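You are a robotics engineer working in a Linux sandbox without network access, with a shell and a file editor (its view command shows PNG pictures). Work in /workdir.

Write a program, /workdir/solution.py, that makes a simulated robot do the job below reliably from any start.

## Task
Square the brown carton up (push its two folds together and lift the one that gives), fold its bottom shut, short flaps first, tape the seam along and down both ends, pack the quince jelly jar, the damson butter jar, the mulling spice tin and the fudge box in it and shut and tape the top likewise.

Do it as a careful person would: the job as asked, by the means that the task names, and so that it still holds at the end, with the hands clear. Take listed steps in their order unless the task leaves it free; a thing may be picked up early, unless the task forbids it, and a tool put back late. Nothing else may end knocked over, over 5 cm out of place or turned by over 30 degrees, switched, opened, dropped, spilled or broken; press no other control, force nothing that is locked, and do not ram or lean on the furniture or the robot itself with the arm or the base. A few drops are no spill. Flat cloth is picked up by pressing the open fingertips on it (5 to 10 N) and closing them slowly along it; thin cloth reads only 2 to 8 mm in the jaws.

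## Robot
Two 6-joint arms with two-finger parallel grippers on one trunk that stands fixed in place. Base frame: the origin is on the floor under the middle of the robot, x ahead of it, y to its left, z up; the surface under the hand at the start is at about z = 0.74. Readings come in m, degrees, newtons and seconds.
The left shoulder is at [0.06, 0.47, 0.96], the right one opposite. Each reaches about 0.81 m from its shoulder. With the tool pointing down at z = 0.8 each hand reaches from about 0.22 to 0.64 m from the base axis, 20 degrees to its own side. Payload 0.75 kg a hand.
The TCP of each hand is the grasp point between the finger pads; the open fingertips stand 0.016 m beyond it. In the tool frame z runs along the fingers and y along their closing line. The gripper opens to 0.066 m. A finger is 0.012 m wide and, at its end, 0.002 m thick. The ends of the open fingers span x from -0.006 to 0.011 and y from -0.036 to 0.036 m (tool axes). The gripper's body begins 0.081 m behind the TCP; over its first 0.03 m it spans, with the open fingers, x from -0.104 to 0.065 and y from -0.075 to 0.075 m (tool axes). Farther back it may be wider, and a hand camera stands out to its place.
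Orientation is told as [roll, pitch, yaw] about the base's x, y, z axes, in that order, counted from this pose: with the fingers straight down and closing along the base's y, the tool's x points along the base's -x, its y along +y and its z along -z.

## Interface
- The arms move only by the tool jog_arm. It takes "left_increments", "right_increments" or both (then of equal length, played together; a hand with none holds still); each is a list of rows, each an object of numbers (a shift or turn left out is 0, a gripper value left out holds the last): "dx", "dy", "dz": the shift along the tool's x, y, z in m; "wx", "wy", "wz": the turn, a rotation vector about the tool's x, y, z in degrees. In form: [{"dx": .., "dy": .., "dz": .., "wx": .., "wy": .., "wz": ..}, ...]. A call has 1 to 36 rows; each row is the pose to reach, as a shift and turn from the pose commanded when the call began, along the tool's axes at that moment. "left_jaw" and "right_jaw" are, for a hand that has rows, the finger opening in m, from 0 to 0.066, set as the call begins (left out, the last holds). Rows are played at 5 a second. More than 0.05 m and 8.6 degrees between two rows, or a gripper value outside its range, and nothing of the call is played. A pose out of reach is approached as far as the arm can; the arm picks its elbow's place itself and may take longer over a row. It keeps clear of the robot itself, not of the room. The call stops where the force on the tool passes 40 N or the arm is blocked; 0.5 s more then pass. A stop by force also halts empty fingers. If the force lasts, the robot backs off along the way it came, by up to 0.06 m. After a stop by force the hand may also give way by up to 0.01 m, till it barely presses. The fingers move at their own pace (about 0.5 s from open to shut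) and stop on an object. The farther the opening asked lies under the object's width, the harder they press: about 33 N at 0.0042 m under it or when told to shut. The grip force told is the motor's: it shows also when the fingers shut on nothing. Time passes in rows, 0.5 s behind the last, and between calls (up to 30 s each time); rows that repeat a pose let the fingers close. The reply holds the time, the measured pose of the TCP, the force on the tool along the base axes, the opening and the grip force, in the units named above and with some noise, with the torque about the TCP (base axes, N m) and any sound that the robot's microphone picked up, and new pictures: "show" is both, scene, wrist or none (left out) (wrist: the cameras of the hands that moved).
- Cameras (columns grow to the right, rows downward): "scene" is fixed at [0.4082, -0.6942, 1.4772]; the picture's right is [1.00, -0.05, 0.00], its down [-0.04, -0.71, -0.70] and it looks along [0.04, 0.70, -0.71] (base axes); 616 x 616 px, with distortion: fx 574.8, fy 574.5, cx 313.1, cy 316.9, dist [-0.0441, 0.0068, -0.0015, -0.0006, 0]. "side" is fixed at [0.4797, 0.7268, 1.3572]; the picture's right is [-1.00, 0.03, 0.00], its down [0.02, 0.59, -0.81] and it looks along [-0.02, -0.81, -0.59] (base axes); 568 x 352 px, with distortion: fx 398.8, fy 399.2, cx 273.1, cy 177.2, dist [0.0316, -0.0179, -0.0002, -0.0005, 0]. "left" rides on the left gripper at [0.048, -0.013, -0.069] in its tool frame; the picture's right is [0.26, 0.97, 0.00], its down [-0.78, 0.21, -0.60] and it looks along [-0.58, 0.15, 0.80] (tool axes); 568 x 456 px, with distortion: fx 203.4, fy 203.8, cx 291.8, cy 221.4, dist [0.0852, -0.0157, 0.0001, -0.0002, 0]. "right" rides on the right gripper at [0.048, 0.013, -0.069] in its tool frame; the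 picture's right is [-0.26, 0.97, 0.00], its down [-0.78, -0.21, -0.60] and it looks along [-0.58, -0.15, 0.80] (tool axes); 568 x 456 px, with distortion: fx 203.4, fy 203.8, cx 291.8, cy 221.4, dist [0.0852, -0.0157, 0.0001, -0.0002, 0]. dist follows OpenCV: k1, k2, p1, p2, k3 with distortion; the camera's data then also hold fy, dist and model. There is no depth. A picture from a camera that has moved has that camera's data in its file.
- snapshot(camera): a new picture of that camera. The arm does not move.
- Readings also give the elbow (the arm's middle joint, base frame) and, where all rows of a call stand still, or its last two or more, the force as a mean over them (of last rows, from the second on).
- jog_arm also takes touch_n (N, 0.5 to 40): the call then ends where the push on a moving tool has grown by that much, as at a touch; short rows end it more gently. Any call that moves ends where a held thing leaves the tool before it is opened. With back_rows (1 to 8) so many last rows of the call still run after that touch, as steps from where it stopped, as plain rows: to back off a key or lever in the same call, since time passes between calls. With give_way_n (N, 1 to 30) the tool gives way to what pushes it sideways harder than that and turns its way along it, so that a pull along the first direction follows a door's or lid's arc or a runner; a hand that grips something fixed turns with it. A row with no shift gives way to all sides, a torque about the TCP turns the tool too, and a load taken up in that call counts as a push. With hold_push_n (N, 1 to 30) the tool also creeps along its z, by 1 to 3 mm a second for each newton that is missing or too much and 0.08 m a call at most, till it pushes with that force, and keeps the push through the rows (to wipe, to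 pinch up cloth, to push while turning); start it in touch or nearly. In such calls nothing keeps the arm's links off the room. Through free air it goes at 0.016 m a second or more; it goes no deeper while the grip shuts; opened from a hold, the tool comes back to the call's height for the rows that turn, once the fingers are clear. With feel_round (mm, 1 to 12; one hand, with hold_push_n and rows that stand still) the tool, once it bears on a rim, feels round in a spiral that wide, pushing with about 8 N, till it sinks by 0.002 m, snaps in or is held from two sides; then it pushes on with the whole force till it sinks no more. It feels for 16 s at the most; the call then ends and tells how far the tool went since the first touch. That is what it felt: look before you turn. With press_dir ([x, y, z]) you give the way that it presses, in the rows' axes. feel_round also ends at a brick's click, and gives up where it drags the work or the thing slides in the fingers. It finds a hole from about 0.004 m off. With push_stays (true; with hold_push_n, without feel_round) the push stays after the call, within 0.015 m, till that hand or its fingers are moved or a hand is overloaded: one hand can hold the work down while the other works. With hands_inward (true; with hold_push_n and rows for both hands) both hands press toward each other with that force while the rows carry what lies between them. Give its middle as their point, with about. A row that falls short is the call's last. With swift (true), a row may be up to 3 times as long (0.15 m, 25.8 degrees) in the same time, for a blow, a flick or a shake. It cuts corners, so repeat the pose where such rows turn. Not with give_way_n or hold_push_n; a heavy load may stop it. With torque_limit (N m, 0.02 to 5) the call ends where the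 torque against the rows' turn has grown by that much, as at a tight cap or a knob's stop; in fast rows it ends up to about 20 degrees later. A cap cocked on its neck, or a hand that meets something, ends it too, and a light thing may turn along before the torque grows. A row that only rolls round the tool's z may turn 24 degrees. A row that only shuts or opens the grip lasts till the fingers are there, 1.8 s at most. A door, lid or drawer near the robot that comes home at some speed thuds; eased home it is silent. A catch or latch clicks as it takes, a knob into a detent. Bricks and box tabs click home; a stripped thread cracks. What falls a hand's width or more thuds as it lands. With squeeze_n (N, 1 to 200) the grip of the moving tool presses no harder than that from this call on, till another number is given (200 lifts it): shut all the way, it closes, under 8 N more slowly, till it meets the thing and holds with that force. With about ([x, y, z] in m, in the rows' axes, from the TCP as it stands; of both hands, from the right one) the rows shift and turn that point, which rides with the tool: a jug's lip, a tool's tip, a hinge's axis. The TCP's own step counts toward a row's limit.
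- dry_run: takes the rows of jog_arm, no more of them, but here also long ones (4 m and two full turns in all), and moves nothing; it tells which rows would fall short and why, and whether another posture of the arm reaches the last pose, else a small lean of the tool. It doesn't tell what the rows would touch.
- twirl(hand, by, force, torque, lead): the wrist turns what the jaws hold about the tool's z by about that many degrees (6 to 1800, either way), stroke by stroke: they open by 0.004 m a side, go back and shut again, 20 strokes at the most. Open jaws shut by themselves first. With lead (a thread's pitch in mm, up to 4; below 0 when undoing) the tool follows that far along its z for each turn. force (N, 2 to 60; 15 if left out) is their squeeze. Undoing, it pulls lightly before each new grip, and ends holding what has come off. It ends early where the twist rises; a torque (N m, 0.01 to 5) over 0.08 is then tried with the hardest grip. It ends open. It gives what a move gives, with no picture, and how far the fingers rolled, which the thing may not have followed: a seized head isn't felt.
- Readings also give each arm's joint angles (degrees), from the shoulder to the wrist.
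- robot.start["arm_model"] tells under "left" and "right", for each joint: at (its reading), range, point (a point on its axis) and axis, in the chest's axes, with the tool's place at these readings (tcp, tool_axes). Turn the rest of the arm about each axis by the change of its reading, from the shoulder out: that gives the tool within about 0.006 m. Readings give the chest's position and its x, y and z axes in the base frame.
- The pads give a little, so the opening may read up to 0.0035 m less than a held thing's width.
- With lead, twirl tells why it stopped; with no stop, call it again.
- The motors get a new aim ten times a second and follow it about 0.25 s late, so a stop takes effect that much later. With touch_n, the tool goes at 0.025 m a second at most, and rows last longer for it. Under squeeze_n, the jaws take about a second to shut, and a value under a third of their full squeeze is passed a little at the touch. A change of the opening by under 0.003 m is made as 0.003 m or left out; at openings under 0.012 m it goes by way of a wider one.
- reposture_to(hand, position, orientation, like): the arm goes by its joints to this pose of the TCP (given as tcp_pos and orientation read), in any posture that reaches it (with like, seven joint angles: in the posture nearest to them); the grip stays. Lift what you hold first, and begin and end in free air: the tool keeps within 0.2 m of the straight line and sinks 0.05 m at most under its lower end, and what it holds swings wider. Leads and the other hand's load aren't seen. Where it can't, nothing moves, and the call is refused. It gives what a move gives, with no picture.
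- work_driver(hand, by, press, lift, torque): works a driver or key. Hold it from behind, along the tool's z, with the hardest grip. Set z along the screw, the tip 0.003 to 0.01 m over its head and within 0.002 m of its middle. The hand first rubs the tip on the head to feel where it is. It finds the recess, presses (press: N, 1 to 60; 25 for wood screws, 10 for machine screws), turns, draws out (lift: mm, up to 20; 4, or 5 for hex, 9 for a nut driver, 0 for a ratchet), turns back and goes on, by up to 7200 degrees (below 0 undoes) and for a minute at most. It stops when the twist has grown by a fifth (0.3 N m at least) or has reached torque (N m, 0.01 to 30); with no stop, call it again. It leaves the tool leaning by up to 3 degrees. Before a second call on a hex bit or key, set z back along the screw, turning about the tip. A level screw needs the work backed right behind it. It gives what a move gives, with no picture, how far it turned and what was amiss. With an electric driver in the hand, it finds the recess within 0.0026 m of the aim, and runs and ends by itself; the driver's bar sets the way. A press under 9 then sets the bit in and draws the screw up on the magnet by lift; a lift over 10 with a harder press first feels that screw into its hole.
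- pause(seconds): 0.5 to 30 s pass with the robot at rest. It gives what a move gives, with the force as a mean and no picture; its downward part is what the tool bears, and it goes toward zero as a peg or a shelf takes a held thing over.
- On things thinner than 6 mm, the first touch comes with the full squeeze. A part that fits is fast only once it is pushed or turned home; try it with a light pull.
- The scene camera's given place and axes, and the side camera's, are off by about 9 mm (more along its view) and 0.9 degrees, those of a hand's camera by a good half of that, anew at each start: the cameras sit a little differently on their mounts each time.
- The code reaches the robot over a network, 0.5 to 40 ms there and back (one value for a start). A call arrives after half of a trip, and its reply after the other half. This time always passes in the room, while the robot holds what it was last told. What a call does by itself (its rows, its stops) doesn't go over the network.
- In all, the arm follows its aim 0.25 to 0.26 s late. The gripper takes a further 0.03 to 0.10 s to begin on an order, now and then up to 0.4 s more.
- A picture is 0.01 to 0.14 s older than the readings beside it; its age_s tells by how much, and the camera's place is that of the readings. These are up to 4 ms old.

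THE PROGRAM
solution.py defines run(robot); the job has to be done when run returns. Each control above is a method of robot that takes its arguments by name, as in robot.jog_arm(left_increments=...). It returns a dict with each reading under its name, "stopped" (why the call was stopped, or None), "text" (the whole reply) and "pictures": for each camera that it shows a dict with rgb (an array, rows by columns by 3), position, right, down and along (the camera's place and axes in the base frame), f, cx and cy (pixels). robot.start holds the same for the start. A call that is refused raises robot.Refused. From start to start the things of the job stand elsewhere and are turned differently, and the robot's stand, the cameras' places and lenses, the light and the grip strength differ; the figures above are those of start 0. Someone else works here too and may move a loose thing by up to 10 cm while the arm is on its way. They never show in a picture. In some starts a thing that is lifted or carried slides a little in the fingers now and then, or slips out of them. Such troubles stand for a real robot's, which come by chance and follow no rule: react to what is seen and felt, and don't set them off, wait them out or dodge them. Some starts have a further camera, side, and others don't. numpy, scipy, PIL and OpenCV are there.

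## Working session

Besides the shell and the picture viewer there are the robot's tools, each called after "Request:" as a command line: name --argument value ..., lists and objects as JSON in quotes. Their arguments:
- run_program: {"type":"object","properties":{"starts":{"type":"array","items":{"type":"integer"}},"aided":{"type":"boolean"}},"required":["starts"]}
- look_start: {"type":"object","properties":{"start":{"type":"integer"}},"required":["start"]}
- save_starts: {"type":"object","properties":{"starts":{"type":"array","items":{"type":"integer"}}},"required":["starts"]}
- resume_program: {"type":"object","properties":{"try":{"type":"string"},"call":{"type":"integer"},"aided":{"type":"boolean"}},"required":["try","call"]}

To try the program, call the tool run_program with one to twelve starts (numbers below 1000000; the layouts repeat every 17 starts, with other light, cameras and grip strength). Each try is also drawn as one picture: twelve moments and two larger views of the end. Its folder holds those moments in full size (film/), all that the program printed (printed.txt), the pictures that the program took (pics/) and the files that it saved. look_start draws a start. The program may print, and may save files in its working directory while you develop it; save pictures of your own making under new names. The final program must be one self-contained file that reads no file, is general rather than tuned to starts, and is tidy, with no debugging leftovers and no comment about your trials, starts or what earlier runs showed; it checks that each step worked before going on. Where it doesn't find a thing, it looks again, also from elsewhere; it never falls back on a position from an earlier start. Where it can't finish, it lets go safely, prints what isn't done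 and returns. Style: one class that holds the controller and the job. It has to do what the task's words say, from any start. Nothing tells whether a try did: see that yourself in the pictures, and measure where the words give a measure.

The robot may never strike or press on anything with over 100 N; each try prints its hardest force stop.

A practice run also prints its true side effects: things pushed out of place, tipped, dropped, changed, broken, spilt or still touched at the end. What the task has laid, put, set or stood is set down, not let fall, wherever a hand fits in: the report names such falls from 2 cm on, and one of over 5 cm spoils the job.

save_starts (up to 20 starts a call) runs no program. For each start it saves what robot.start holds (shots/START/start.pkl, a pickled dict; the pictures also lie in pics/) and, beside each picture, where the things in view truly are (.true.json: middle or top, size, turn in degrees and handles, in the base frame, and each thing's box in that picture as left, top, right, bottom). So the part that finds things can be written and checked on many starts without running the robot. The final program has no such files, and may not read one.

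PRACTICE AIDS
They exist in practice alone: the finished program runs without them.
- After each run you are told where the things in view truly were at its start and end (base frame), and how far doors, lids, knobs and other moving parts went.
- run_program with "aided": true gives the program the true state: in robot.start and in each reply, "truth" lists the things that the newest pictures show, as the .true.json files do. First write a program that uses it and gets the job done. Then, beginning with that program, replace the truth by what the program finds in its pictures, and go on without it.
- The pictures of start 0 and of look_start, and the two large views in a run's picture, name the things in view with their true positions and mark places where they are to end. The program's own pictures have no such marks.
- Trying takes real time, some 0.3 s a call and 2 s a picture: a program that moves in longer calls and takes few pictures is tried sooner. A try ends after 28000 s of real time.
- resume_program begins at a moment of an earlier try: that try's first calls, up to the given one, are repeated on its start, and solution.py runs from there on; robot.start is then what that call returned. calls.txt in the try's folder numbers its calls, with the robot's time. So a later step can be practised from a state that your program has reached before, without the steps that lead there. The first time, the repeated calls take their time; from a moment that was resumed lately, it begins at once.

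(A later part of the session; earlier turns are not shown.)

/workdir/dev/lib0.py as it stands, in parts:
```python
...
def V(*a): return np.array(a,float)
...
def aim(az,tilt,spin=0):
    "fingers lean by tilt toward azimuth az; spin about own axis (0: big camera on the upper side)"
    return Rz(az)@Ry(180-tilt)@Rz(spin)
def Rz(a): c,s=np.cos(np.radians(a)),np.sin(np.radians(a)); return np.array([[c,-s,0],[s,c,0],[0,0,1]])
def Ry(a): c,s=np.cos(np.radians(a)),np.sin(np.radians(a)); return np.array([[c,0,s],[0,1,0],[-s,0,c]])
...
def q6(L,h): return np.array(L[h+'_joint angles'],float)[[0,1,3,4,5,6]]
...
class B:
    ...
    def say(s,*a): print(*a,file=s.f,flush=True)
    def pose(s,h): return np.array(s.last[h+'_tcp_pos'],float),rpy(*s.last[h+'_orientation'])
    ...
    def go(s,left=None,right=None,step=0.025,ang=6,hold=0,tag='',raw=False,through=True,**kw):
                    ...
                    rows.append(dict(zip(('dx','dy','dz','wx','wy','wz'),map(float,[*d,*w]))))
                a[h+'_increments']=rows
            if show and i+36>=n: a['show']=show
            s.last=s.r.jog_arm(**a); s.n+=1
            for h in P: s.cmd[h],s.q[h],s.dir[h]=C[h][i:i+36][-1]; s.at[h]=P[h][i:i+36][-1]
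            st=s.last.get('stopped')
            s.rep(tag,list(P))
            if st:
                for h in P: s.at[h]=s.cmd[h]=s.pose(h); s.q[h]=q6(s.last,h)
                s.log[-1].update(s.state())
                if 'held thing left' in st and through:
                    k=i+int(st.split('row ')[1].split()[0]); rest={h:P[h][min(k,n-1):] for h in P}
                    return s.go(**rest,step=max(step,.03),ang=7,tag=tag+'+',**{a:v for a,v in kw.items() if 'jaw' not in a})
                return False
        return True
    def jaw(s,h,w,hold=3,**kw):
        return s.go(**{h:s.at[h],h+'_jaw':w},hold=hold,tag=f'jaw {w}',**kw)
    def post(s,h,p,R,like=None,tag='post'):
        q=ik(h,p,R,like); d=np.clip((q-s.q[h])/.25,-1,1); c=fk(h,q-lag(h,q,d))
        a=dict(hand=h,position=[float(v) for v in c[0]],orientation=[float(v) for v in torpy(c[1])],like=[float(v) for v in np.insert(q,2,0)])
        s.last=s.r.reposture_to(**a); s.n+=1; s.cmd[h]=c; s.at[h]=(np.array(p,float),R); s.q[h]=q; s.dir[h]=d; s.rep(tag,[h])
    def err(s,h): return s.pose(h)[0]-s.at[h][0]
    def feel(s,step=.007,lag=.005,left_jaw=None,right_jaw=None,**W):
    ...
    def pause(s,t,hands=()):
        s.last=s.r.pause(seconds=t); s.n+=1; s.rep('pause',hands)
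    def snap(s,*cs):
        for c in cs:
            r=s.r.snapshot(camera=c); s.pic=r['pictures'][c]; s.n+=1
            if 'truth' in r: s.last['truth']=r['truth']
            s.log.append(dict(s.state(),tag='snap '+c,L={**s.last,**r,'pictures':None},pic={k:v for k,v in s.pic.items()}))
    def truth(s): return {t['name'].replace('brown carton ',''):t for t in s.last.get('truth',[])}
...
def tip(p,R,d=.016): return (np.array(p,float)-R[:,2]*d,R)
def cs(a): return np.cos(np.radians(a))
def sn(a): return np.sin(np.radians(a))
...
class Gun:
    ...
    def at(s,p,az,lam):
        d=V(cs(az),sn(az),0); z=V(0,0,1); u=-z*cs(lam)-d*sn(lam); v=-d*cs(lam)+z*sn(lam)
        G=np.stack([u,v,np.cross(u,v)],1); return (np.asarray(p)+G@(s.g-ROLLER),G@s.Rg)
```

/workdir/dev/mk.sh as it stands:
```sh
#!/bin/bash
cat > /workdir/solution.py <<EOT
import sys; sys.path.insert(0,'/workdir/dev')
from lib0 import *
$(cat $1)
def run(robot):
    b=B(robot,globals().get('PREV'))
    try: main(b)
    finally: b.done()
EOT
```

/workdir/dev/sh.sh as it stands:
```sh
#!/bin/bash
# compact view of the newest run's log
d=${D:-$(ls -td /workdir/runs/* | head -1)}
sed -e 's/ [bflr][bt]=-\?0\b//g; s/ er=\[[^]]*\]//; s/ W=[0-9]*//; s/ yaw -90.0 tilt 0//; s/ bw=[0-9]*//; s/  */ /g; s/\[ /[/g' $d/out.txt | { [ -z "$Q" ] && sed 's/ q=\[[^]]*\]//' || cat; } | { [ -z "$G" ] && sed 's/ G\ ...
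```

View /tmp/m.png

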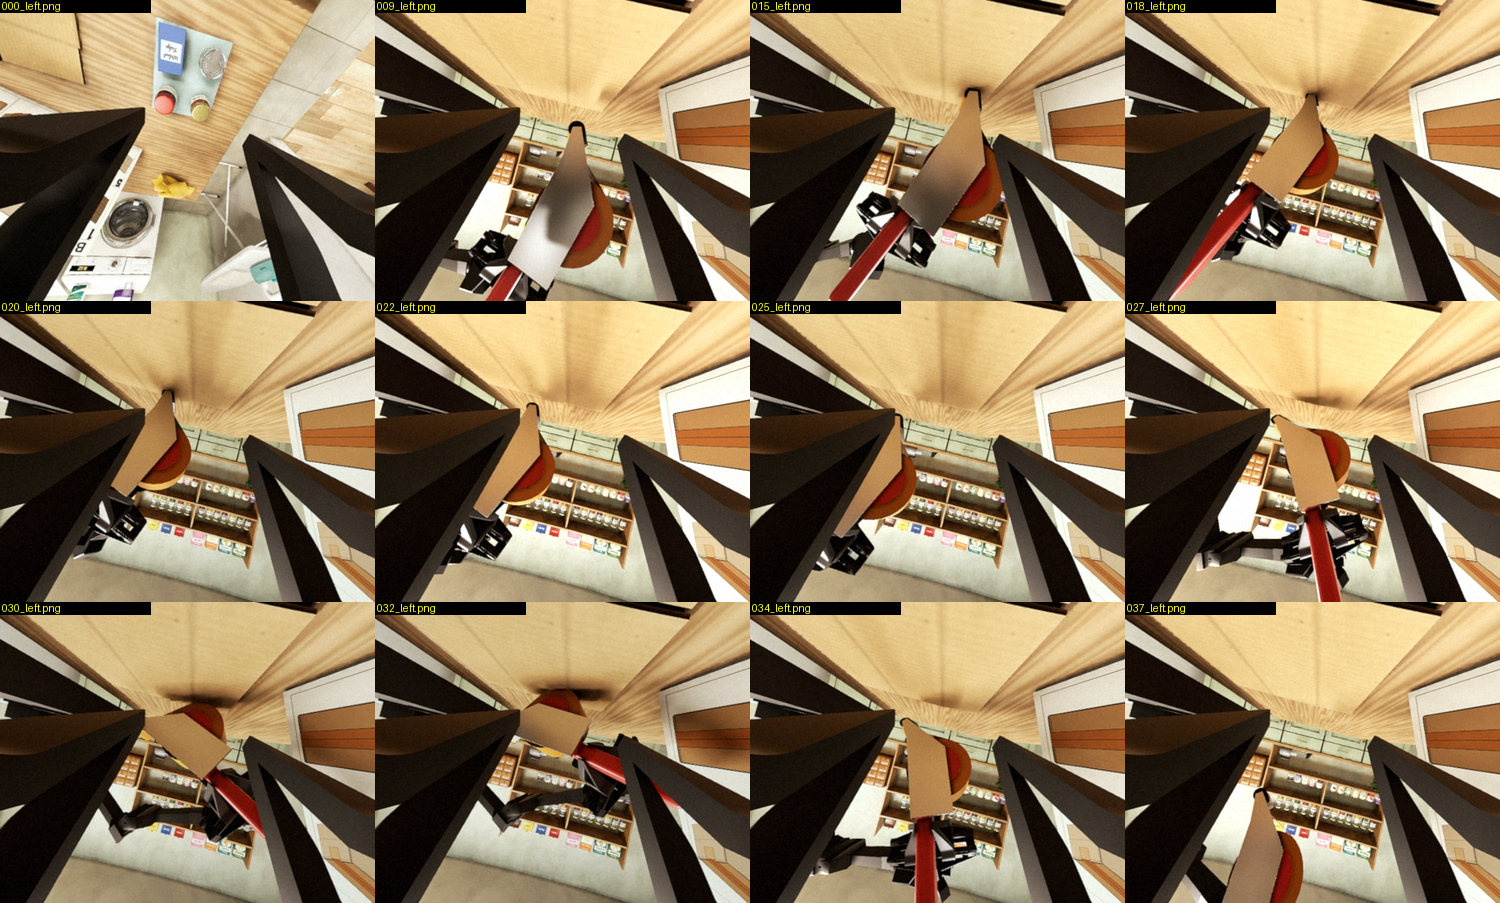

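```bash
cd /workdir; python3 dev/mont.py n=4 w=370 runs/002_start0/pics/00[25]_right.png runs/003_start0/pics/0{04,06,12,13,14}_right.png runs/021_start4/pics/002_right.png; cp /tmp/m.png /tmp/m1.png; python3 - <<'EOF'
from PIL import Image
fs=[('runs/021_start4/pics/009_left.png',(250,160,370,280)),('runs/021_start4/pics/015_left.png',(280,110,400,230)),('runs/021_start4/pics/020_left.png',(190,110,310,230)),('runs/021_start4/pics/027_left.png',(200,140,320,260))]
M=Image.open('/tmp/m1.png'); O=Image.new('RGB',(M.width,M.height+370)); O.paste(M,(0,0))
for i,(f,b) in enumerate(fs): O.paste(Image.open(f).convert('RGB').crop(b).resize((370,370),Image.LANCZOS),(370*i,M.height))
O.save('/tmp/m.png')
EOF
```

```text
8
```

View /tmp/m.png

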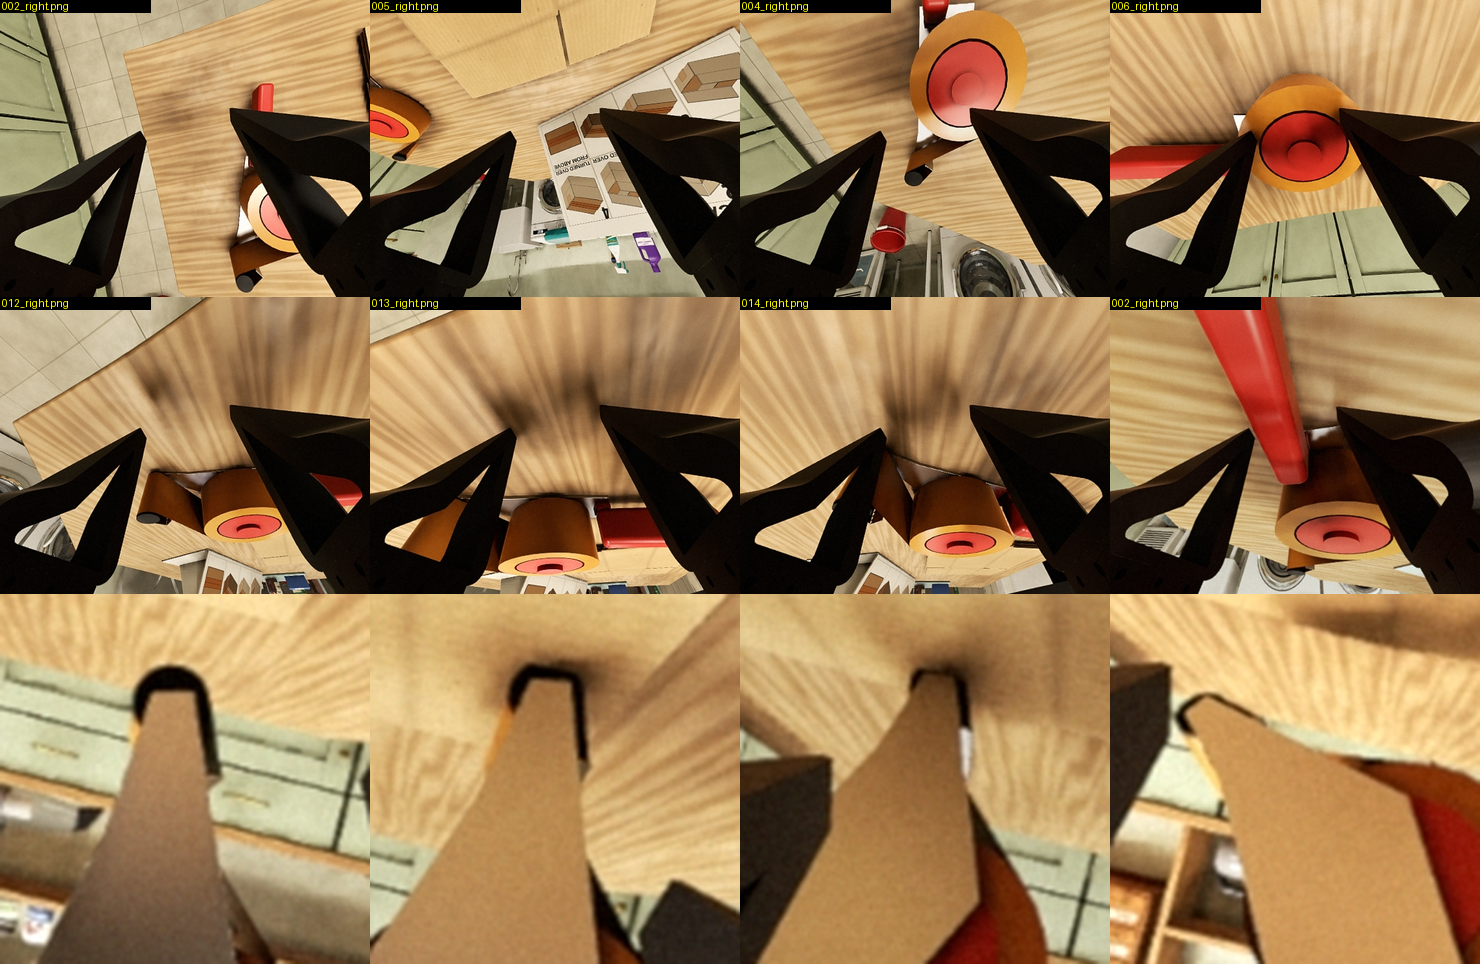

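```bash
cd /workdir; ls runs/021_start1/pics | grep png | tr '\n' ' '; tail -5 runs/021_start1/calls.txt | cut -c1-150; grep "^{" runs/021_start1/out.txt | cut -c1-260; python3 dev/mont.py n=3 w=500 $(ls runs/021_start1/pics/*.png | tail -3)
```

```text
000_left.png 000_right.png 000_scene.png 000_side.png 028_right.png 031_side.png 035_side.png 038_scene.png 040_scene.png 041_side.png 042_left.png 30 50.6 s snapshot
31 52.3 s jog_arm
32 52.3 s snapshot
33 52.4 s snapshot
34 52.4 s snapshot
{'name': 'brown carton', 'centre': [0.411, -0.036, 0.871], 'size': [0.22, 0.101, 0.004], 'yaw': -180.0, 'tilt': 90, 'foot_top_z': [0.818, 0.924]}
{'name': 'brown carton inside', 'top': [0.412, -0.113, 0.916], 'size': [0.208, 0.138], 'yaw': -180.0}
{'name': 'brown carton back bottom flap', 'centre': [0.383, -0.186, 0.961], 'handles': [[0.348, -0.186, 0.992]], 'moves': 'turns', 'axis': [-1.0, -0.01, 0.03], 'pivot': [0.382, -0.187, 0.923], 'now': 0.7, 'shut_open': [90.0, 0.0]}
{'name': 'brown carton back wall', 'centre': [0.38, -0.187, 0.872], 'moves': 'turns', 'axis': [0.03, 0.0, 1.0], 'pivot': [0.27, -0.186, 0.875], 'now': 102.0, 'shut_open': [90.0, 0.0]}
{'name': 'brown carton right bottom flap', 'centre': [0.286, -0.111, 0.96], 'handles': [[0.292, -0.088, 0.989]], 'moves': 'turns', 'axis': [0.2, 0.98, -0.01], 'pivot': [0.285, -0.111, 0.921], 'now': -0.0, 'shut_open': [90.0, 0.0]}
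{'name': 'brown carton right wall', 'centre': [0.284, -0.112, 0.875], 'moves': 'turns', 'axis': [0.03, 0.0, 1.0], 'pivot': [0.301, -0.039, 0.874], 'now': 78.0, 'shut_open': [90.0, 0.0]}
{'name': 'brown carton left bottom flap', 'centre': [0.509, -0.111, 0.954], 'handles': [[0.505, -0.134, 0.984]], 'moves': 'turns', 'axis': [-0.2, -0.98, 0.01], 'pivot': [0.508, -0.111, 0.916], 'now': -0.1, 'shut_open': [90.0, 0.0]}
{'name': 'brown carton back top flap', 'centre': [0.378, -0.187, 0.784], 'handles': [[0.377, -0.187, 0.754]], 'moves': 'turns', 'axis': [1.0, 0.01, -0.03], 'pivot': [0.379, -0.187, 0.822], 'now': 0.0, 'shut_open': [90.0, 0.0]}
{'name': 'brown carton left wall', 'centre': [0.507, -0.112, 0.869], 'moves': 'turns', 'axis': [0.03, 0.0, 1.0], 'pivot': [0.49, -0.185, 0.87], 'now': 78.0, 'shut_open': [90.0, 0.0]}
{'name': 'brown carton front bottom flap', 'centre': [0.413, -0.036, 0.96], 'handles': [[0.449, -0.036, 0.989]], 'moves': 'turns', 'axis': [1.0, 0.01, -0.03], 'pivot': [0.412, -0.036, 0.922], 'now': 0.1, 'shut_open': [90.0, 0.0]}
{'name': 'brown carton right top flap', 'centre': [0.281, -0.112, 0.79], 'handles': [[0.281, -0.112, 0.76]], 'moves': 'turns', 'axis': [-0.2, -0.98, 0.01], 'pivot': [0.282, -0.112, 0.828], 'now': -0.0, 'shut_open': [90.0, 0.0]}
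{'name': 'brown carton left top flap', 'centre': [0.505, -0.112, 0.784], 'handles': [[0.504, -0.112, 0.754]], 'moves': 'turns', 'axis': [0.2, 0.98, -0.01], 'pivot': [0.506, -0.112, 0.822], 'now': -0.1, 'shut_open': [90.0, 0.0]}
3
```

View /tmp/m.png

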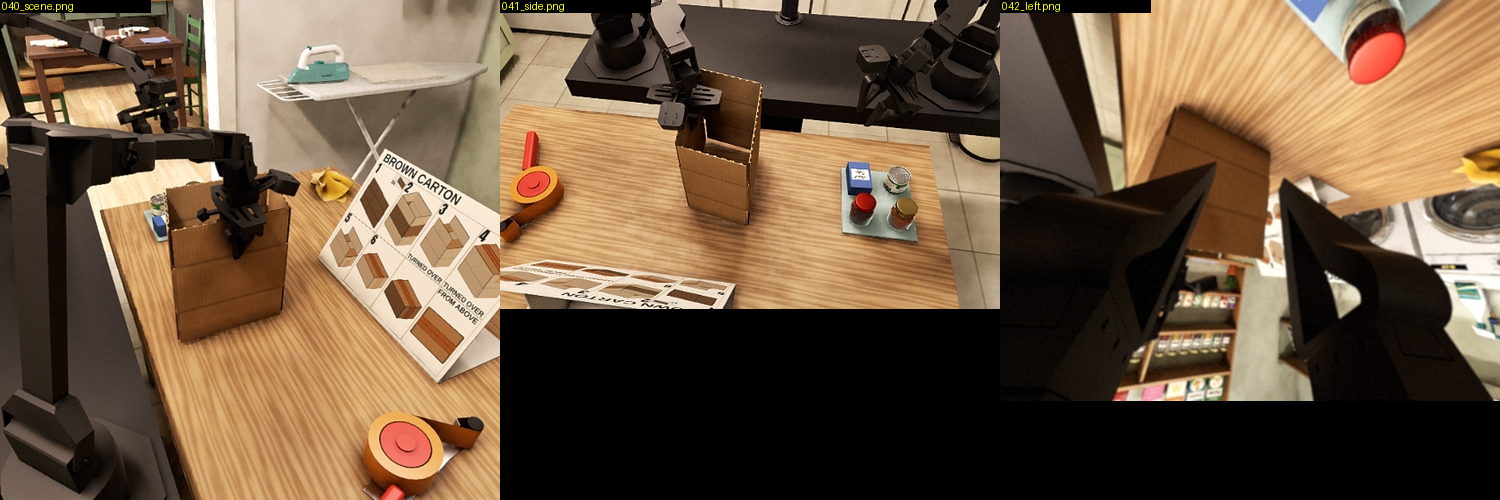

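```bash
cd /workdir; cat >> dev/lib0.py <<'EOF'
class Box:
    "standing carton: centre c of the upper rim, seam azimuth az"
    def __init__(s,c,az=0): s.c=V(*c); s.az=az
    def P(s,a,b,h=0): return s.c+Rz(s.az)@V(a,b,h)
    def flap(s,side,ang,r,along=0):
        "point on the outer face of a flap; side 0 far, 90 left, 180 near, 270 right"
        short=side%180==0; d=(.108 if short else .0735)-r*sn(ang)+.002*cs(ang); h=(-.004 if short else 0)+r*cs(ang)+.002*sn(ang)
        return s.c+Rz(s.az+side)@V(d,along,h)
def tbox(b,z=.916):
    t=b.truth()['inside']; return Box((*t['top'][:2],z),(t['yaw']+90)%180-90)
EOF
cat > dev/e17.py <<'EOF'
PREV=('021_start1',31,31)
def main(b):
    fake='Fake' in str(b.r)
    p,R=b.at['right']; b.go(right=(p-V(0,0,.008),R),tag='set down')
    RL=aim(-90,22,90); y=-.036; x=.39
    b.go(left=[tip((x,y+.01,1.04),RL),tip((x,y,.965),RL)],left_jaw=.066,tag='left over'); b.snap('left')
    b.go(left=tip((x,y+.012,.962),RL),left_jaw=0.,hold=3,tag='left pinch')
    for dx in (-.035,-.06,-.04): b.go(left=tip((x+dx,y+.012,.962),RL),step=.012,tag=f'shear {dx}')
    b.go(left=b.at['left'],right=b.at['right'],left_jaw=.04,right_jaw=.04,hold=2,tag='open')
    b.go(left=tip((x-.04,y+.05,1.06),RL),right=(p+V(0,0,.12),R),tag='out')
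    b.go(left=tip((.33,.12,1.0),aim(-70,45)),tag='left away')
    B_=Box((.38,-.11,.916)) if fake else tbox(b); b.say('box',B_.c,B_.az)
    R=aim(B_.az,0,-90)
    def fold(side,a0,a1): return [tip(B_.flap(side,a,np.interp(a,(0,90,135),(.062,.048,.043))),R) for a in np.linspace(a0,a1,int(abs(a1-a0)/10)+1)]
    def before(side): return [tip(B_.flap(side,-22,.062)+V(0,0,.05),R),tip(B_.flap(side,-22,.062),R)]
    up=lambda: (V(*b.at['right'][0][:2],1.03),b.at['right'][1])
    b.go(right=before(180),right_jaw=0.,tag='before')
    b.go(right=fold(180,-10,40),tag='40'); b.go(right=fold(180,50,90),tag='90'); b.go(right=up(),tag='up'); b.pause(2)
    b.go(right=fold(180,30,135),tag='135'); b.go(right=up(),tag='up'); b.snap('scene')
    b.go(right=before(0),tag='before')
    b.go(right=fold(0,-10,135),tag='135'); b.pause(3); b.go(right=up(),tag='up'); b.snap('scene')
    if not fake: B_=tbox(b)
    RL,RR=aim(-80,45),aim(80,45)
    lf=lambda a0,a1,sd,R: [tip(B_.flap(sd,a,.055),R) for a in np.linspace(a0,a1,int(abs(a1-a0)/10)+1)]
    b.go(left=lf(-30,-30,90,RL),right=[tip(B_.flap(270,-30,.055)+V(0,0,.06),RR)]+lf(-30,-30,270,RR),left_jaw=.05,right_jaw=.05,tag='before long')
    b.go(left=lf(-20,40,90,RL),right=lf(-20,40,270,RR),tag='40')
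    b.go(left=lf(50,95,90,RL),right=lf(50,95,270,RR),tag='95'); b.snap('scene'); b.pause(2)
    b.go(left=(b.at['left'][0]+V(0,.04,.06),RL),right=(b.at['right'][0]+V(0,-.04,.06),RR),tag='release'); b.snap('scene','side','left','right'); b.pause(3)
EOF
bash dev/mk.sh dev/e17.py; python3 dev/fake.py 1; grep -o 'q=.*' /tmp/fk/out.txt | tr '\n' ' '
```

```text
q=[40 19 93  0 68 41] q=[  52   38   47   14   75 -129] q=[  51   35   53   14   73 -131] q=[  55   29   62   13   68 -128] q=[  57   26   68   13   65 -126] q=[  55   31   63   14   68 -128] q=[  55   31   63   14   68 -128] q=[40 19 93  0 68 41] q=[  52   22   55   13   83 -127] q=[40 13 73  0 91 41] q=[ 43  -9 119  37  31 -52] q=[ 63  10  91   0  78 -28] q=[ 55  16  84   0  78 -35] q=[ 54  20  88   0  72 -36] q=[ 54  15  72   0  90 -36] q=[ 56  20  93   0  66 -34] q=[ 56  13  75   0  89 -34] Traceback (most recent call last):
  File "/workdir/dev/fake.py", line 41, in <module>
    g=runpy.run_path('/workdir/solution.py'); r=Fake(g.get('PREV')); g['run'](r); print('ok, sim s',round(r.L['time']-r.t0))
                                                                     ~~~~~~~~^^^
  File "/workdir/solution.py", line 33, in run
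    try: main(b)
         ~~~~^^^
  File "/workdir/solution.py", line 22, in main
    b.go(right=before(0),tag='before')
    ~~~~^^^^^^^^^^^^^^^^^^^^^^^^^^^^^^
  File "/workdir/dev/lib0.py", line 105, in go
    if margin(q2)<0: raise RuntimeError(f'{h} out of reach {p} {torpy(R)} {q2}')
                     ^^^^^^^^^^^^^^^^^^^^^^^^^^^^^^^^^^^^^^^^^^^^^^^^^^^^^^^^^^^
RuntimeError: right out of reach [ 0.4666 -0.11    1.0337] [ 0.  0. 90.] None
```

```bash
cd /workdir; cat >> dev/lib0.py <<'EOF'
def lean(az,t,R): return Rz(az)@Ry(-t)@Rz(-az)@R
EOF
python3 - <<'EOF'
e=open('/workdir/dev/e17.py').read()
e=e.replace("    b.go(right=before(0),tag='before')","    R=lean(25,22,R); b.go(right=before(0),tag='before')")
open('/workdir/dev/e17.py','w').write(e)
EOF
bash dev/mk.sh dev/e17.py; python3 dev/fake.py 1; grep -o 'q=.*' /tmp/fk/out.txt | tail -12| tr '\n' ' '
```

```text
ok, sim s 57
q=[ 56  13  75   0  89 -34] q=[ 41  29  64  -7  65 -48] q=[ 45  25  87 -10  46 -39] q=[ 45  18  70  -8  68 -43] q=[ 48  20  90  40  36 -58] q=[ 20  -2 121  54  49 -93] q=[ 53  29  75  32  37 -46] q=[ 30   3 115  54  42 -85] q=[ 55  35  74  35  32 -49] q=[ 33  10 117  62  36 -94] q=[ 52  23  80  33  38 -48] q=[ 27  -1 115  52  46 -84] 
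```

Request:
resume_program --try "021_start1" --call 31 --aided true

```text
start 1: the program ran to its end; ended at 112 s after 34 calls; force stops 1, the hardest at 40 N; side effects: none; picture: runs/022_start1/film.png
truly, at the start (base frame, m): brown carton middle [0.42, -0.14, 0.742], turned -90.0 degrees; quince jelly jar middle [0.458, 0.311, 0.784], turned -84.0 degrees; brown carton inside top [0.375, -0.14, 0.818], turned -90.0 degrees; damson butter jar middle [0.459, 0.221, 0.784], turned -84.0 degrees; mulling spice tin middle [0.358, 0.31, 0.773], turned -98.0 degrees; fudge box middle [0.359, 0.22, 0.766], turned -87.0 degrees; brown carton left bottom flap middle [0.335, -0.105, 0.748], turned to 0.0 degrees (shut 90.0, open 0.0); brown carton front bottom flap middle [0.331, -0.14, 0.742], turned to 0.0 degrees (shut 90.0, open 0.0); preserves board middle [0.409, 0.265, 0.744], turned -90.0 degrees; brown carton left wall middle [0.42, -0.105, 0.748], turned to 2.0 degrees (shut 90.0, open 0.0); brown carton back bottom flap middle [0.331, -0.29, 0.751], turned to 0.0 degrees (shut 90.0, open 0.0); brown carton right bottom flap middle [0.335, -0.325, 0.744], turned to -0.0 degrees (shut 90.0, open 0.0); brown carton back wall middle [0.42, -0.29, 0.751], turned to 178.0 degrees (shut 90.0, open 0.0); brown carton left top flap middle [0.505, -0.105, 0.748], turned to 0.0 degrees (shut 90.0, open 0.0); brown carton front top flap middle [0.509, -0.14, 0.742], turned to 0.0 degrees (shut 90.0, open 0.0); brown carton right wall middle [0.42, -0.325, 0.744], turned to 2.0 degrees (shut 90.0, open 0.0)
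truly, at the end (base frame, m): brown carton middle [0.459, -0.103, 0.742], turned 174.0 degrees; quince jelly jar middle [0.458, 0.311, 0.784], turned -84.0 degrees; brown carton inside top [0.464, -0.059, 0.818], turned 174.0 degrees; damson butter jar middle [0.459, 0.221, 0.784], turned -84.0 degrees; mulling spice tin middle [0.358, 0.31, 0.773], turned -98.0 degrees; fudge box middle [0.359, 0.22, 0.766], turned -87.0 degrees; brown carton back bottom flap middle [0.367, -0.005, 0.861], turned to -8.5 degrees (shut 90.0, open 0.0); brown carton back top flap middle [0.348, -0.181, 0.855], turned to -0.3 degrees (shut 90.0, open 0.0); brown carton back wall middle [0.358, -0.092, 0.855], turned to 133.0 degrees (shut 90.0, open 0.0); brown carton left bottom flap middle [0.529, -0.025, 0.8], turned to -1.4 degrees (shut 90.0, open 0.0); brown carton left top flap middle [0.511, -0.194, 0.8], turned to -0.6 degrees (shut 90.0, open 0.0); brown carton left wall middle [0.519, -0.109, 0.8], turned to 47.0 degrees (shut 90.0, open 0.0); brown carton right bottom flap middle [0.313, -0.004, 0.804], turned to 14.5 degrees (shut 90.0, open 0.0); brown carton front bottom flap middle [0.468, -0.015, 0.745], turned to 5.2 degrees (shut 90.0, open 0.0); brown carton right top flap middle [0.289, -0.171, 0.797], turned to 0.6 degrees (shut 90.0, open 0.0); brown carton front top flap middle [0.45, -0.191, 0.742], turned to 1.0 degrees (shut 90.0, open 0.0)
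truly, parts that move: brown carton left bottom flap turns from 90 (shut) to 0 (open) degrees: 0 at the start, -7.3 to 0 on the way, -1.4 at the end; brown carton front bottom flap turns from 90 (shut) to 0 (open) degrees: 0 at the start, -21.9 to 8.5 on the way, 5.2 at the end; brown carton left wall turns from 90 (shut) to 0 (open) degrees: 2 at the start, 2 to 135 on the way, 47 at the end; brown carton back bottom flap turns from 90 (shut) to 0 (open) degrees: 0 at the start, -10.6 to 1 on the way, -8.5 at the end; brown carton right bottom flap turns from 90 (shut) to 0 (open) degrees: -0 at the start, -0.8 to 68.8 on the way, 14.5 at the end; brown carton back wall turns from 90 (shut) to 0 (open) degrees: 178 at the start, 45 to 178 on the way, 133 at the end; brown carton left top flap turns from 90 (shut) to 0 (open) degrees: 0 at the start, -0.7 to 0 on the way, -0.6 at the end; brown carton front top flap turns from 90 (shut) to 0 (open) degrees: 0 at the start, 0 to 2.8 on the way, 1 at the end
```

```bash
cd /workdir; bash dev/sh.sh | sed 's/ | > stops so far.*//; s/ F=\[[^]]*\]//g; s/ rw=[0-9]*//' | cut -c1-220; python3 dev/mont.py n=4
```

```text
[32] set down t=53.0 C[0.411, -0.034, 0.868] yaw -180.0 tilt 90 bb=1 lw=78  | r p=[0.391 -0.187 0.927] e=[1 3 13] w=0.0026 g=34
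[33] left over t=58.3 C[0.41, -0.034, 0.867] yaw 180.0 tilt 90 bb=1 lw=79  | l p=[0.413 -0.014 0.98 ] e=[23 16 1] w=0.066 g=0
[35] left pinch t=59.6 C[0.404, -0.03, 0.866] yaw -180.0 tilt 90 bt=-1 fb=-22 lw=81  | l p=[0.405 -0.01 0.981] e=[15 8 5] w=0.0024 g=33
[36] shear -0.035 t=60.8 C[0.373, -0.028, 0.866] yaw -179.0 tilt 90 bt=-1 fb=-21 ft=1 lw=92  | l p=[0.373 -0.009 0.982] e=[18 9 5] w=0.0024 g=33
[37] shear -0.06 t=61.9 C[0.351, -0.028, 0.866] yaw -179.0 tilt 90 bt=-1 fb=-22 ft=1 lw=100  | l p=[0.351 -0.009 0.981] e=[21 9 5] w=0.0024 g=33
[38] shear -0.04 t=62.8 C[0.367, -0.025, 0.868] yaw -179.0 tilt 91 fb=-21 ft=1 lw=94  | l p=[0.367 -0.007 0.983] e=[17 11 6] w=0.0024 g=33
[39] open t=65.1 C[0.368, -0.019, 0.866] yaw -179.0 tilt 90 fb=-8 ft=1 lw=92  | l p=[0.37 -0.004 0.983] e=[20 14 6] w=0.0403 g=0 | r p=[0.385 -0.179 0.925] e=[-5 11 11] w=0.0398 g=0
[40] out t=66.9 C[0.368, -0.019, 0.866] yaw -179.0 tilt 90 fb=-8 ft=1 lw=92  | l p=[0.367 0.034 1.076] e=[17 14 1] w=0.0403 g=0 | r p=[0.387 -0.189 1.048] e=[-3 1 6] w=0.0398 g=0
[41] left away t=71.2 C[0.368, -0.019, 0.866] yaw -179.0 tilt 90 fb=-8 ft=1 lw=92  | l p=[0.341 0.143 1.014] e=[15 12 2] w=0.0403 g=0
[42] before t=75.5 C[0.368, -0.019, 0.866] yaw -179.0 tilt 90 fb=-8 ft=1 lw=92  | r p=[0.234 -0.096 0.993] e=[-2 2 9] w=0.0 g=26
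[43] 40 t=77.2 C[0.422, -0.019, 0.866] yaw -179.0 tilt 90 fb=-8 ft=1 lw=83 rb=2  | r p=[0.293 -0.095 0.981] e=[-3 1 9] w=0.0 g=26
[44] 90 t=78.8 C[0.449, -0.019, 0.866] yaw -177.0 tilt 90 fb=-8 ft=1 lw=82 rb=2  | r p=[0.308 -0.093 0.94 ] e=[-1 3 10] w=0.0 g=26
[45] up t=80.1 C[0.449, -0.019, 0.866] yaw -177.0 tilt 90 fb=-8 lw=82 rb=2  | r p=[0.306 -0.096 1.036] e=[-3 1 6] w=0.0 g=25
[46] pause t=82.6 C[0.449, -0.019, 0.866] yaw -177.0 tilt 90 fb=-8 lw=82 rb=2 
[47] 135 t=85.7 C[0.45, -0.019, 0.866] yaw -177.0 tilt 90 bt=-1 fb=-8 ft=2 lw=82  | r p=[0.297 -0.092 0.914] e=[4 4 15] w=0.0 g=26
[48] up t=87.4 C[0.45, -0.019, 0.866] yaw -177.0 tilt 90 fb=-8 ft=1 rb=-1  | r p=[0.291 -0.096 1.034] e=[-2 0 4] w=0.0 g=26
[50] before t=90.4 C[0.45, -0.019, 0.866] yaw -177.0 tilt 90 fb=-8 ft=1 lw=82 rb=-1  | r p=[0.495 -0.095 0.997] e=[-2 0 14] w=0.0 g=26
[51] 135 t=93.9 C[0.414, -0.022, 0.89] yaw 179.0 tilt 89 bb=-2 bt=-2 fb=-8 ft=3 lw=87 rb=68  | r p=[0.442 -0.094 0.915] e=[2 2 17] w=0.0 g=26
[52] pause t=97.4 C[0.414, -0.022, 0.889] yaw 179.0 tilt 89 bb=-2 bt=-2 fb=-8 ft=3 lw=87 rb=69 
[53] up t=99.1 C[0.45, -0.027, 0.866] yaw 179.0 tilt 90 bb=-2 bt=-1 fb=-8 ft=2 lw=87 rb=37  | r p=[0.439 -0.097 1.037] e=[-1 -1 7] w=0.0 g=26
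[55] before long t=101.7 C[0.45, -0.027, 0.866] yaw 179.0 tilt 90 bb=-2 bt=-1 fb=-8 ft=2 lw=87 rb=37  | l p=[0.467 0.029 0.979] e=[18 19 5] w=0.0504 g=0 | r p=[0.444 -0.217 0.984] e=[-1 1 10] w=0.0494 g=0
[56] 40 t=103.7 C[0.481, -0.017, 0.866] yaw 169.0 tilt 90 bb=1 fb=6 ft=2 lw=87 rb=37  | l p=[0.501 -0.004 0.986] e=[53 49 16] w=0.049 g=0 | r p=[0.459 -0.184 0.972] e=[13 -29 1] w=0.0494 g=0
[57] 95 t=105.2 C[0.464, -0.128, 0.859] yaw 173.0 tilt 55 bb=-11 fb=8 ft=2 lb=-7 lt=-1 lw=16 rb=11  | l p=[0.472 -0.056 0.934] e=[25 19 9] w=0.0504 g=0 | r p=[0.448 -0.132 0.94 ] e=[1 1 15] w=0.0494 g=0
[59] pause t=107.8 C[0.464, -0.128, 0.859] yaw 173.0 tilt 55 bb=-11 fb=8 ft=2 lb=-7 lt=-1 lw=15 rb=11 
[60] release t=108.9 C[0.481, -0.105, 0.817] yaw 165.0 tilt 29 bb=-9 fb=6 ft=2 lb=-2 lt=-1 lw=45 rb=13  | l p=[0.468 -0.017 0.986] e=[21 17 1] w=0.0502 g=0 | r p=[0.445 -0.173 0.99 ] e=[-1 0 6] w=0.0494 g=0
[65] pause t=112.5 C[0.459, -0.103, 0.742] yaw 174.0 tilt 0 bb=-8 fb=5 ft=1 lb=-1 lt=-1 lw=47 rb=14 rt=1  | > heard: thud
8
```

View /tmp/m.png

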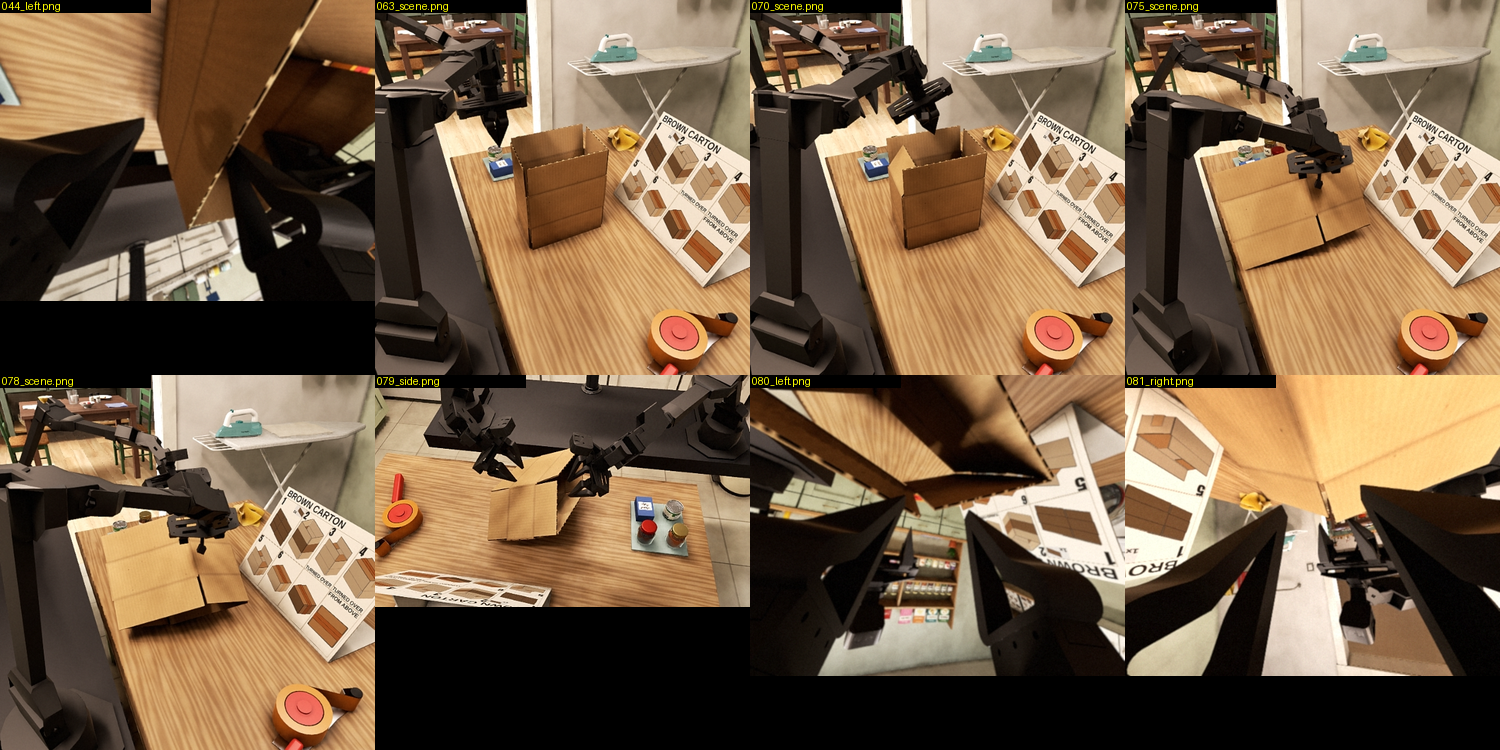

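```bash
cd /workdir; python3 - <<'EOF'
s=open('dev/lib0.py').read()
s=s.replace("                for h in P: s.at[h]=s.cmd[h]=s.pose(h); s.q[h]=q6(s.last,h)\n","                for h in (H if 'force' in st else P): s.at[h]=s.cmd[h]=s.pose(h); s.q[h]=q6(s.last,h)\n")
s=s.replace("    def err(s,h):","""    def sync(s,h):
        p,R=s.pose(h); s.cmd[h]=(s.cmd[h][0]+p-s.at[h][0],R@s.at[h][1].T@s.cmd[h][1]); s.at[h]=(p,R); s.q[h]=q6(s.last,h)
    def err(s,h):""")
s+='''
def tbox(b,z=.916):
    t=b.truth(); ys=t['inside']; az=(ys['yaw']+90)%180-90
    for a,c in (('left wall','right wall'),('left bottom flap','right bottom flap')):
        if a in t and c in t:
            k='pivot' if 'flap' in a else 'centre'; m=(V(*t[a][k])+V(*t[c][k]))/2; return Box((m[0],m[1],z),az)
    return Box((*ys['top'][:2],z),az)
def arc(a0,a1,d=10): return np.linspace(a0,a1,int(np.ceil(abs(a1-a0)/d))+1)
'''
open('dev/lib0.py','w').write(s)
EOF
cat > dev/fl.py <<'EOF'
def shut(b,X):
    A=X.az; RR=aim(A,0,-90); RL=aim(A,50)
    def rs(a): p,R=tip(X.flap(0,a,.064,-.02),RR); return (p-Rz(A)@V(.035,0,0),R)
    ls=lambda a: tip(X.flap(180,a,np.interp(a,(0,100),(.055,.042))),RL)
    over=lambda P,h: (P[0]+V(0,0,h),P[1])
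    b.go(left=[over(ls(-25),.06),ls(-25)],right=[over(rs(-20),.03),rs(-20)],left_jaw=.04,right_jaw=.066,tag='before'); b.snap('scene')
    for a0,a1 in ((-15,20),(30,60),(70,90),(100,106)): b.go(left=[ls(a) for a in arc(a0,a1)],right=[rs(a) for a in arc(a0,a1)],tag=f'short {a1}')
    b.snap('scene','right')
    RL=aim(A-70,48); ll=lambda a: tip(X.flap(90,a,.05),RL)
    b.go(left=[(ls(90)[0]+Rz(A)@V(-.09,0,.06),aim(A,50)),tip(X.P(-.17,.12,.07),aim(A-30,48))],tag='left out')
    b.go(left=[tip(X.P(-.05,.14,.06),RL),ll(-35)],tag='round')
    for a0,a1 in ((-25,20),(30,60),(70,96)): b.go(left=[ll(a) for a in arc(a0,a1)],tag=f'long {a1}')
    b.snap('scene')
    b.go(right=over(b.at['right'],.11),tag='right out')
    RR=aim(A+90,45); rl=lambda a: tip(X.flap(270,a,.05),RR)
    b.go(right=[tip(X.P(0,-.12,.11),aim(A+60,25,-20)),rl(-35)],right_jaw=.04,tag='round')
    for a0,a1 in ((-25,20),(30,60),(70,96)): b.go(right=[rl(a) for a in arc(a0,a1)],tag=f'long {a1}')
    b.snap('scene')
EOF
cat > dev/e18.py <<'EOF'
PREV=('021_start1',31,31)
EOF
cat dev/fl.py >> dev/e18.py; cat >> dev/e18.py <<'EOF'
def main(b):
    fake='Fake' in str(b.r)
    b.post('left',*tip((.25,.15,1.03),aim(-45,45))); b.sync('right')
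    X=Box((.37,-.09,.916),-30); R=aim(-30,0,0)
    b.go(right=[tip(X.P(-.013,-.073,.01),R),tip(X.P(-.013,-.073,-.009),R)],step=.015,tag='set down')
    b.jaw('right',.025,hold=2); b.go(right=tip(X.P(-.013,-.073,.11),R),tag='out')
    if not fake: X=tbox(b)
    b.say('box',X.c,X.az)
    b.go(right=tip(X.P(.05,-.04,.11),aim(X.az,0,-90)),tag='spin')
    shut(b,X)
EOF
bash dev/mk.sh dev/e18.py; python3 dev/fake.py 1; grep -o 'q=.*' /tmp/fk/out.txt | tr '\n' ' '
```

```text
ok, sim s 36
q=[ 69 -24 128 -29  36  42] q=[51 15 96  0 68 81] q=[51 15 96  0 68 81] q=[51  9 78  0 90 81] q=[ 44  21  64   0  95 -17] q=[ 83  17  99 -58  46  89] q=[ 39  28  63   0  89 -21] q=[ 78  21  91 -55  44  82] q=[ 44  24  68   0  87 -16] q=[ 76  26  88 -57  41  84] q=[ 48  22  75   0  81 -12] q=[ 76  28  90 -61  39  88] q=[ 50  25  80   0  75 -11] q=[ 76  29  91 -63  38  91] q=[ 49  26  81   0  72 -11] q=[ 58 -12 127   5  15  -5] q=[ 39  32  73  50  58 -83] q=[ 44  33  69  48  56 -76] q=[ 47  36  68  49  53 -76] q=[ 48  38  70  51  49 -80] q=[ 49  21  64   0  92 -11] q=[ 41 -14 136  42  20 -54] q=[ 44  -7 126  35  20 -45] q=[ 45   0 122  40  16 -49] q=[ 46   5 124  55  12 -65] 
```

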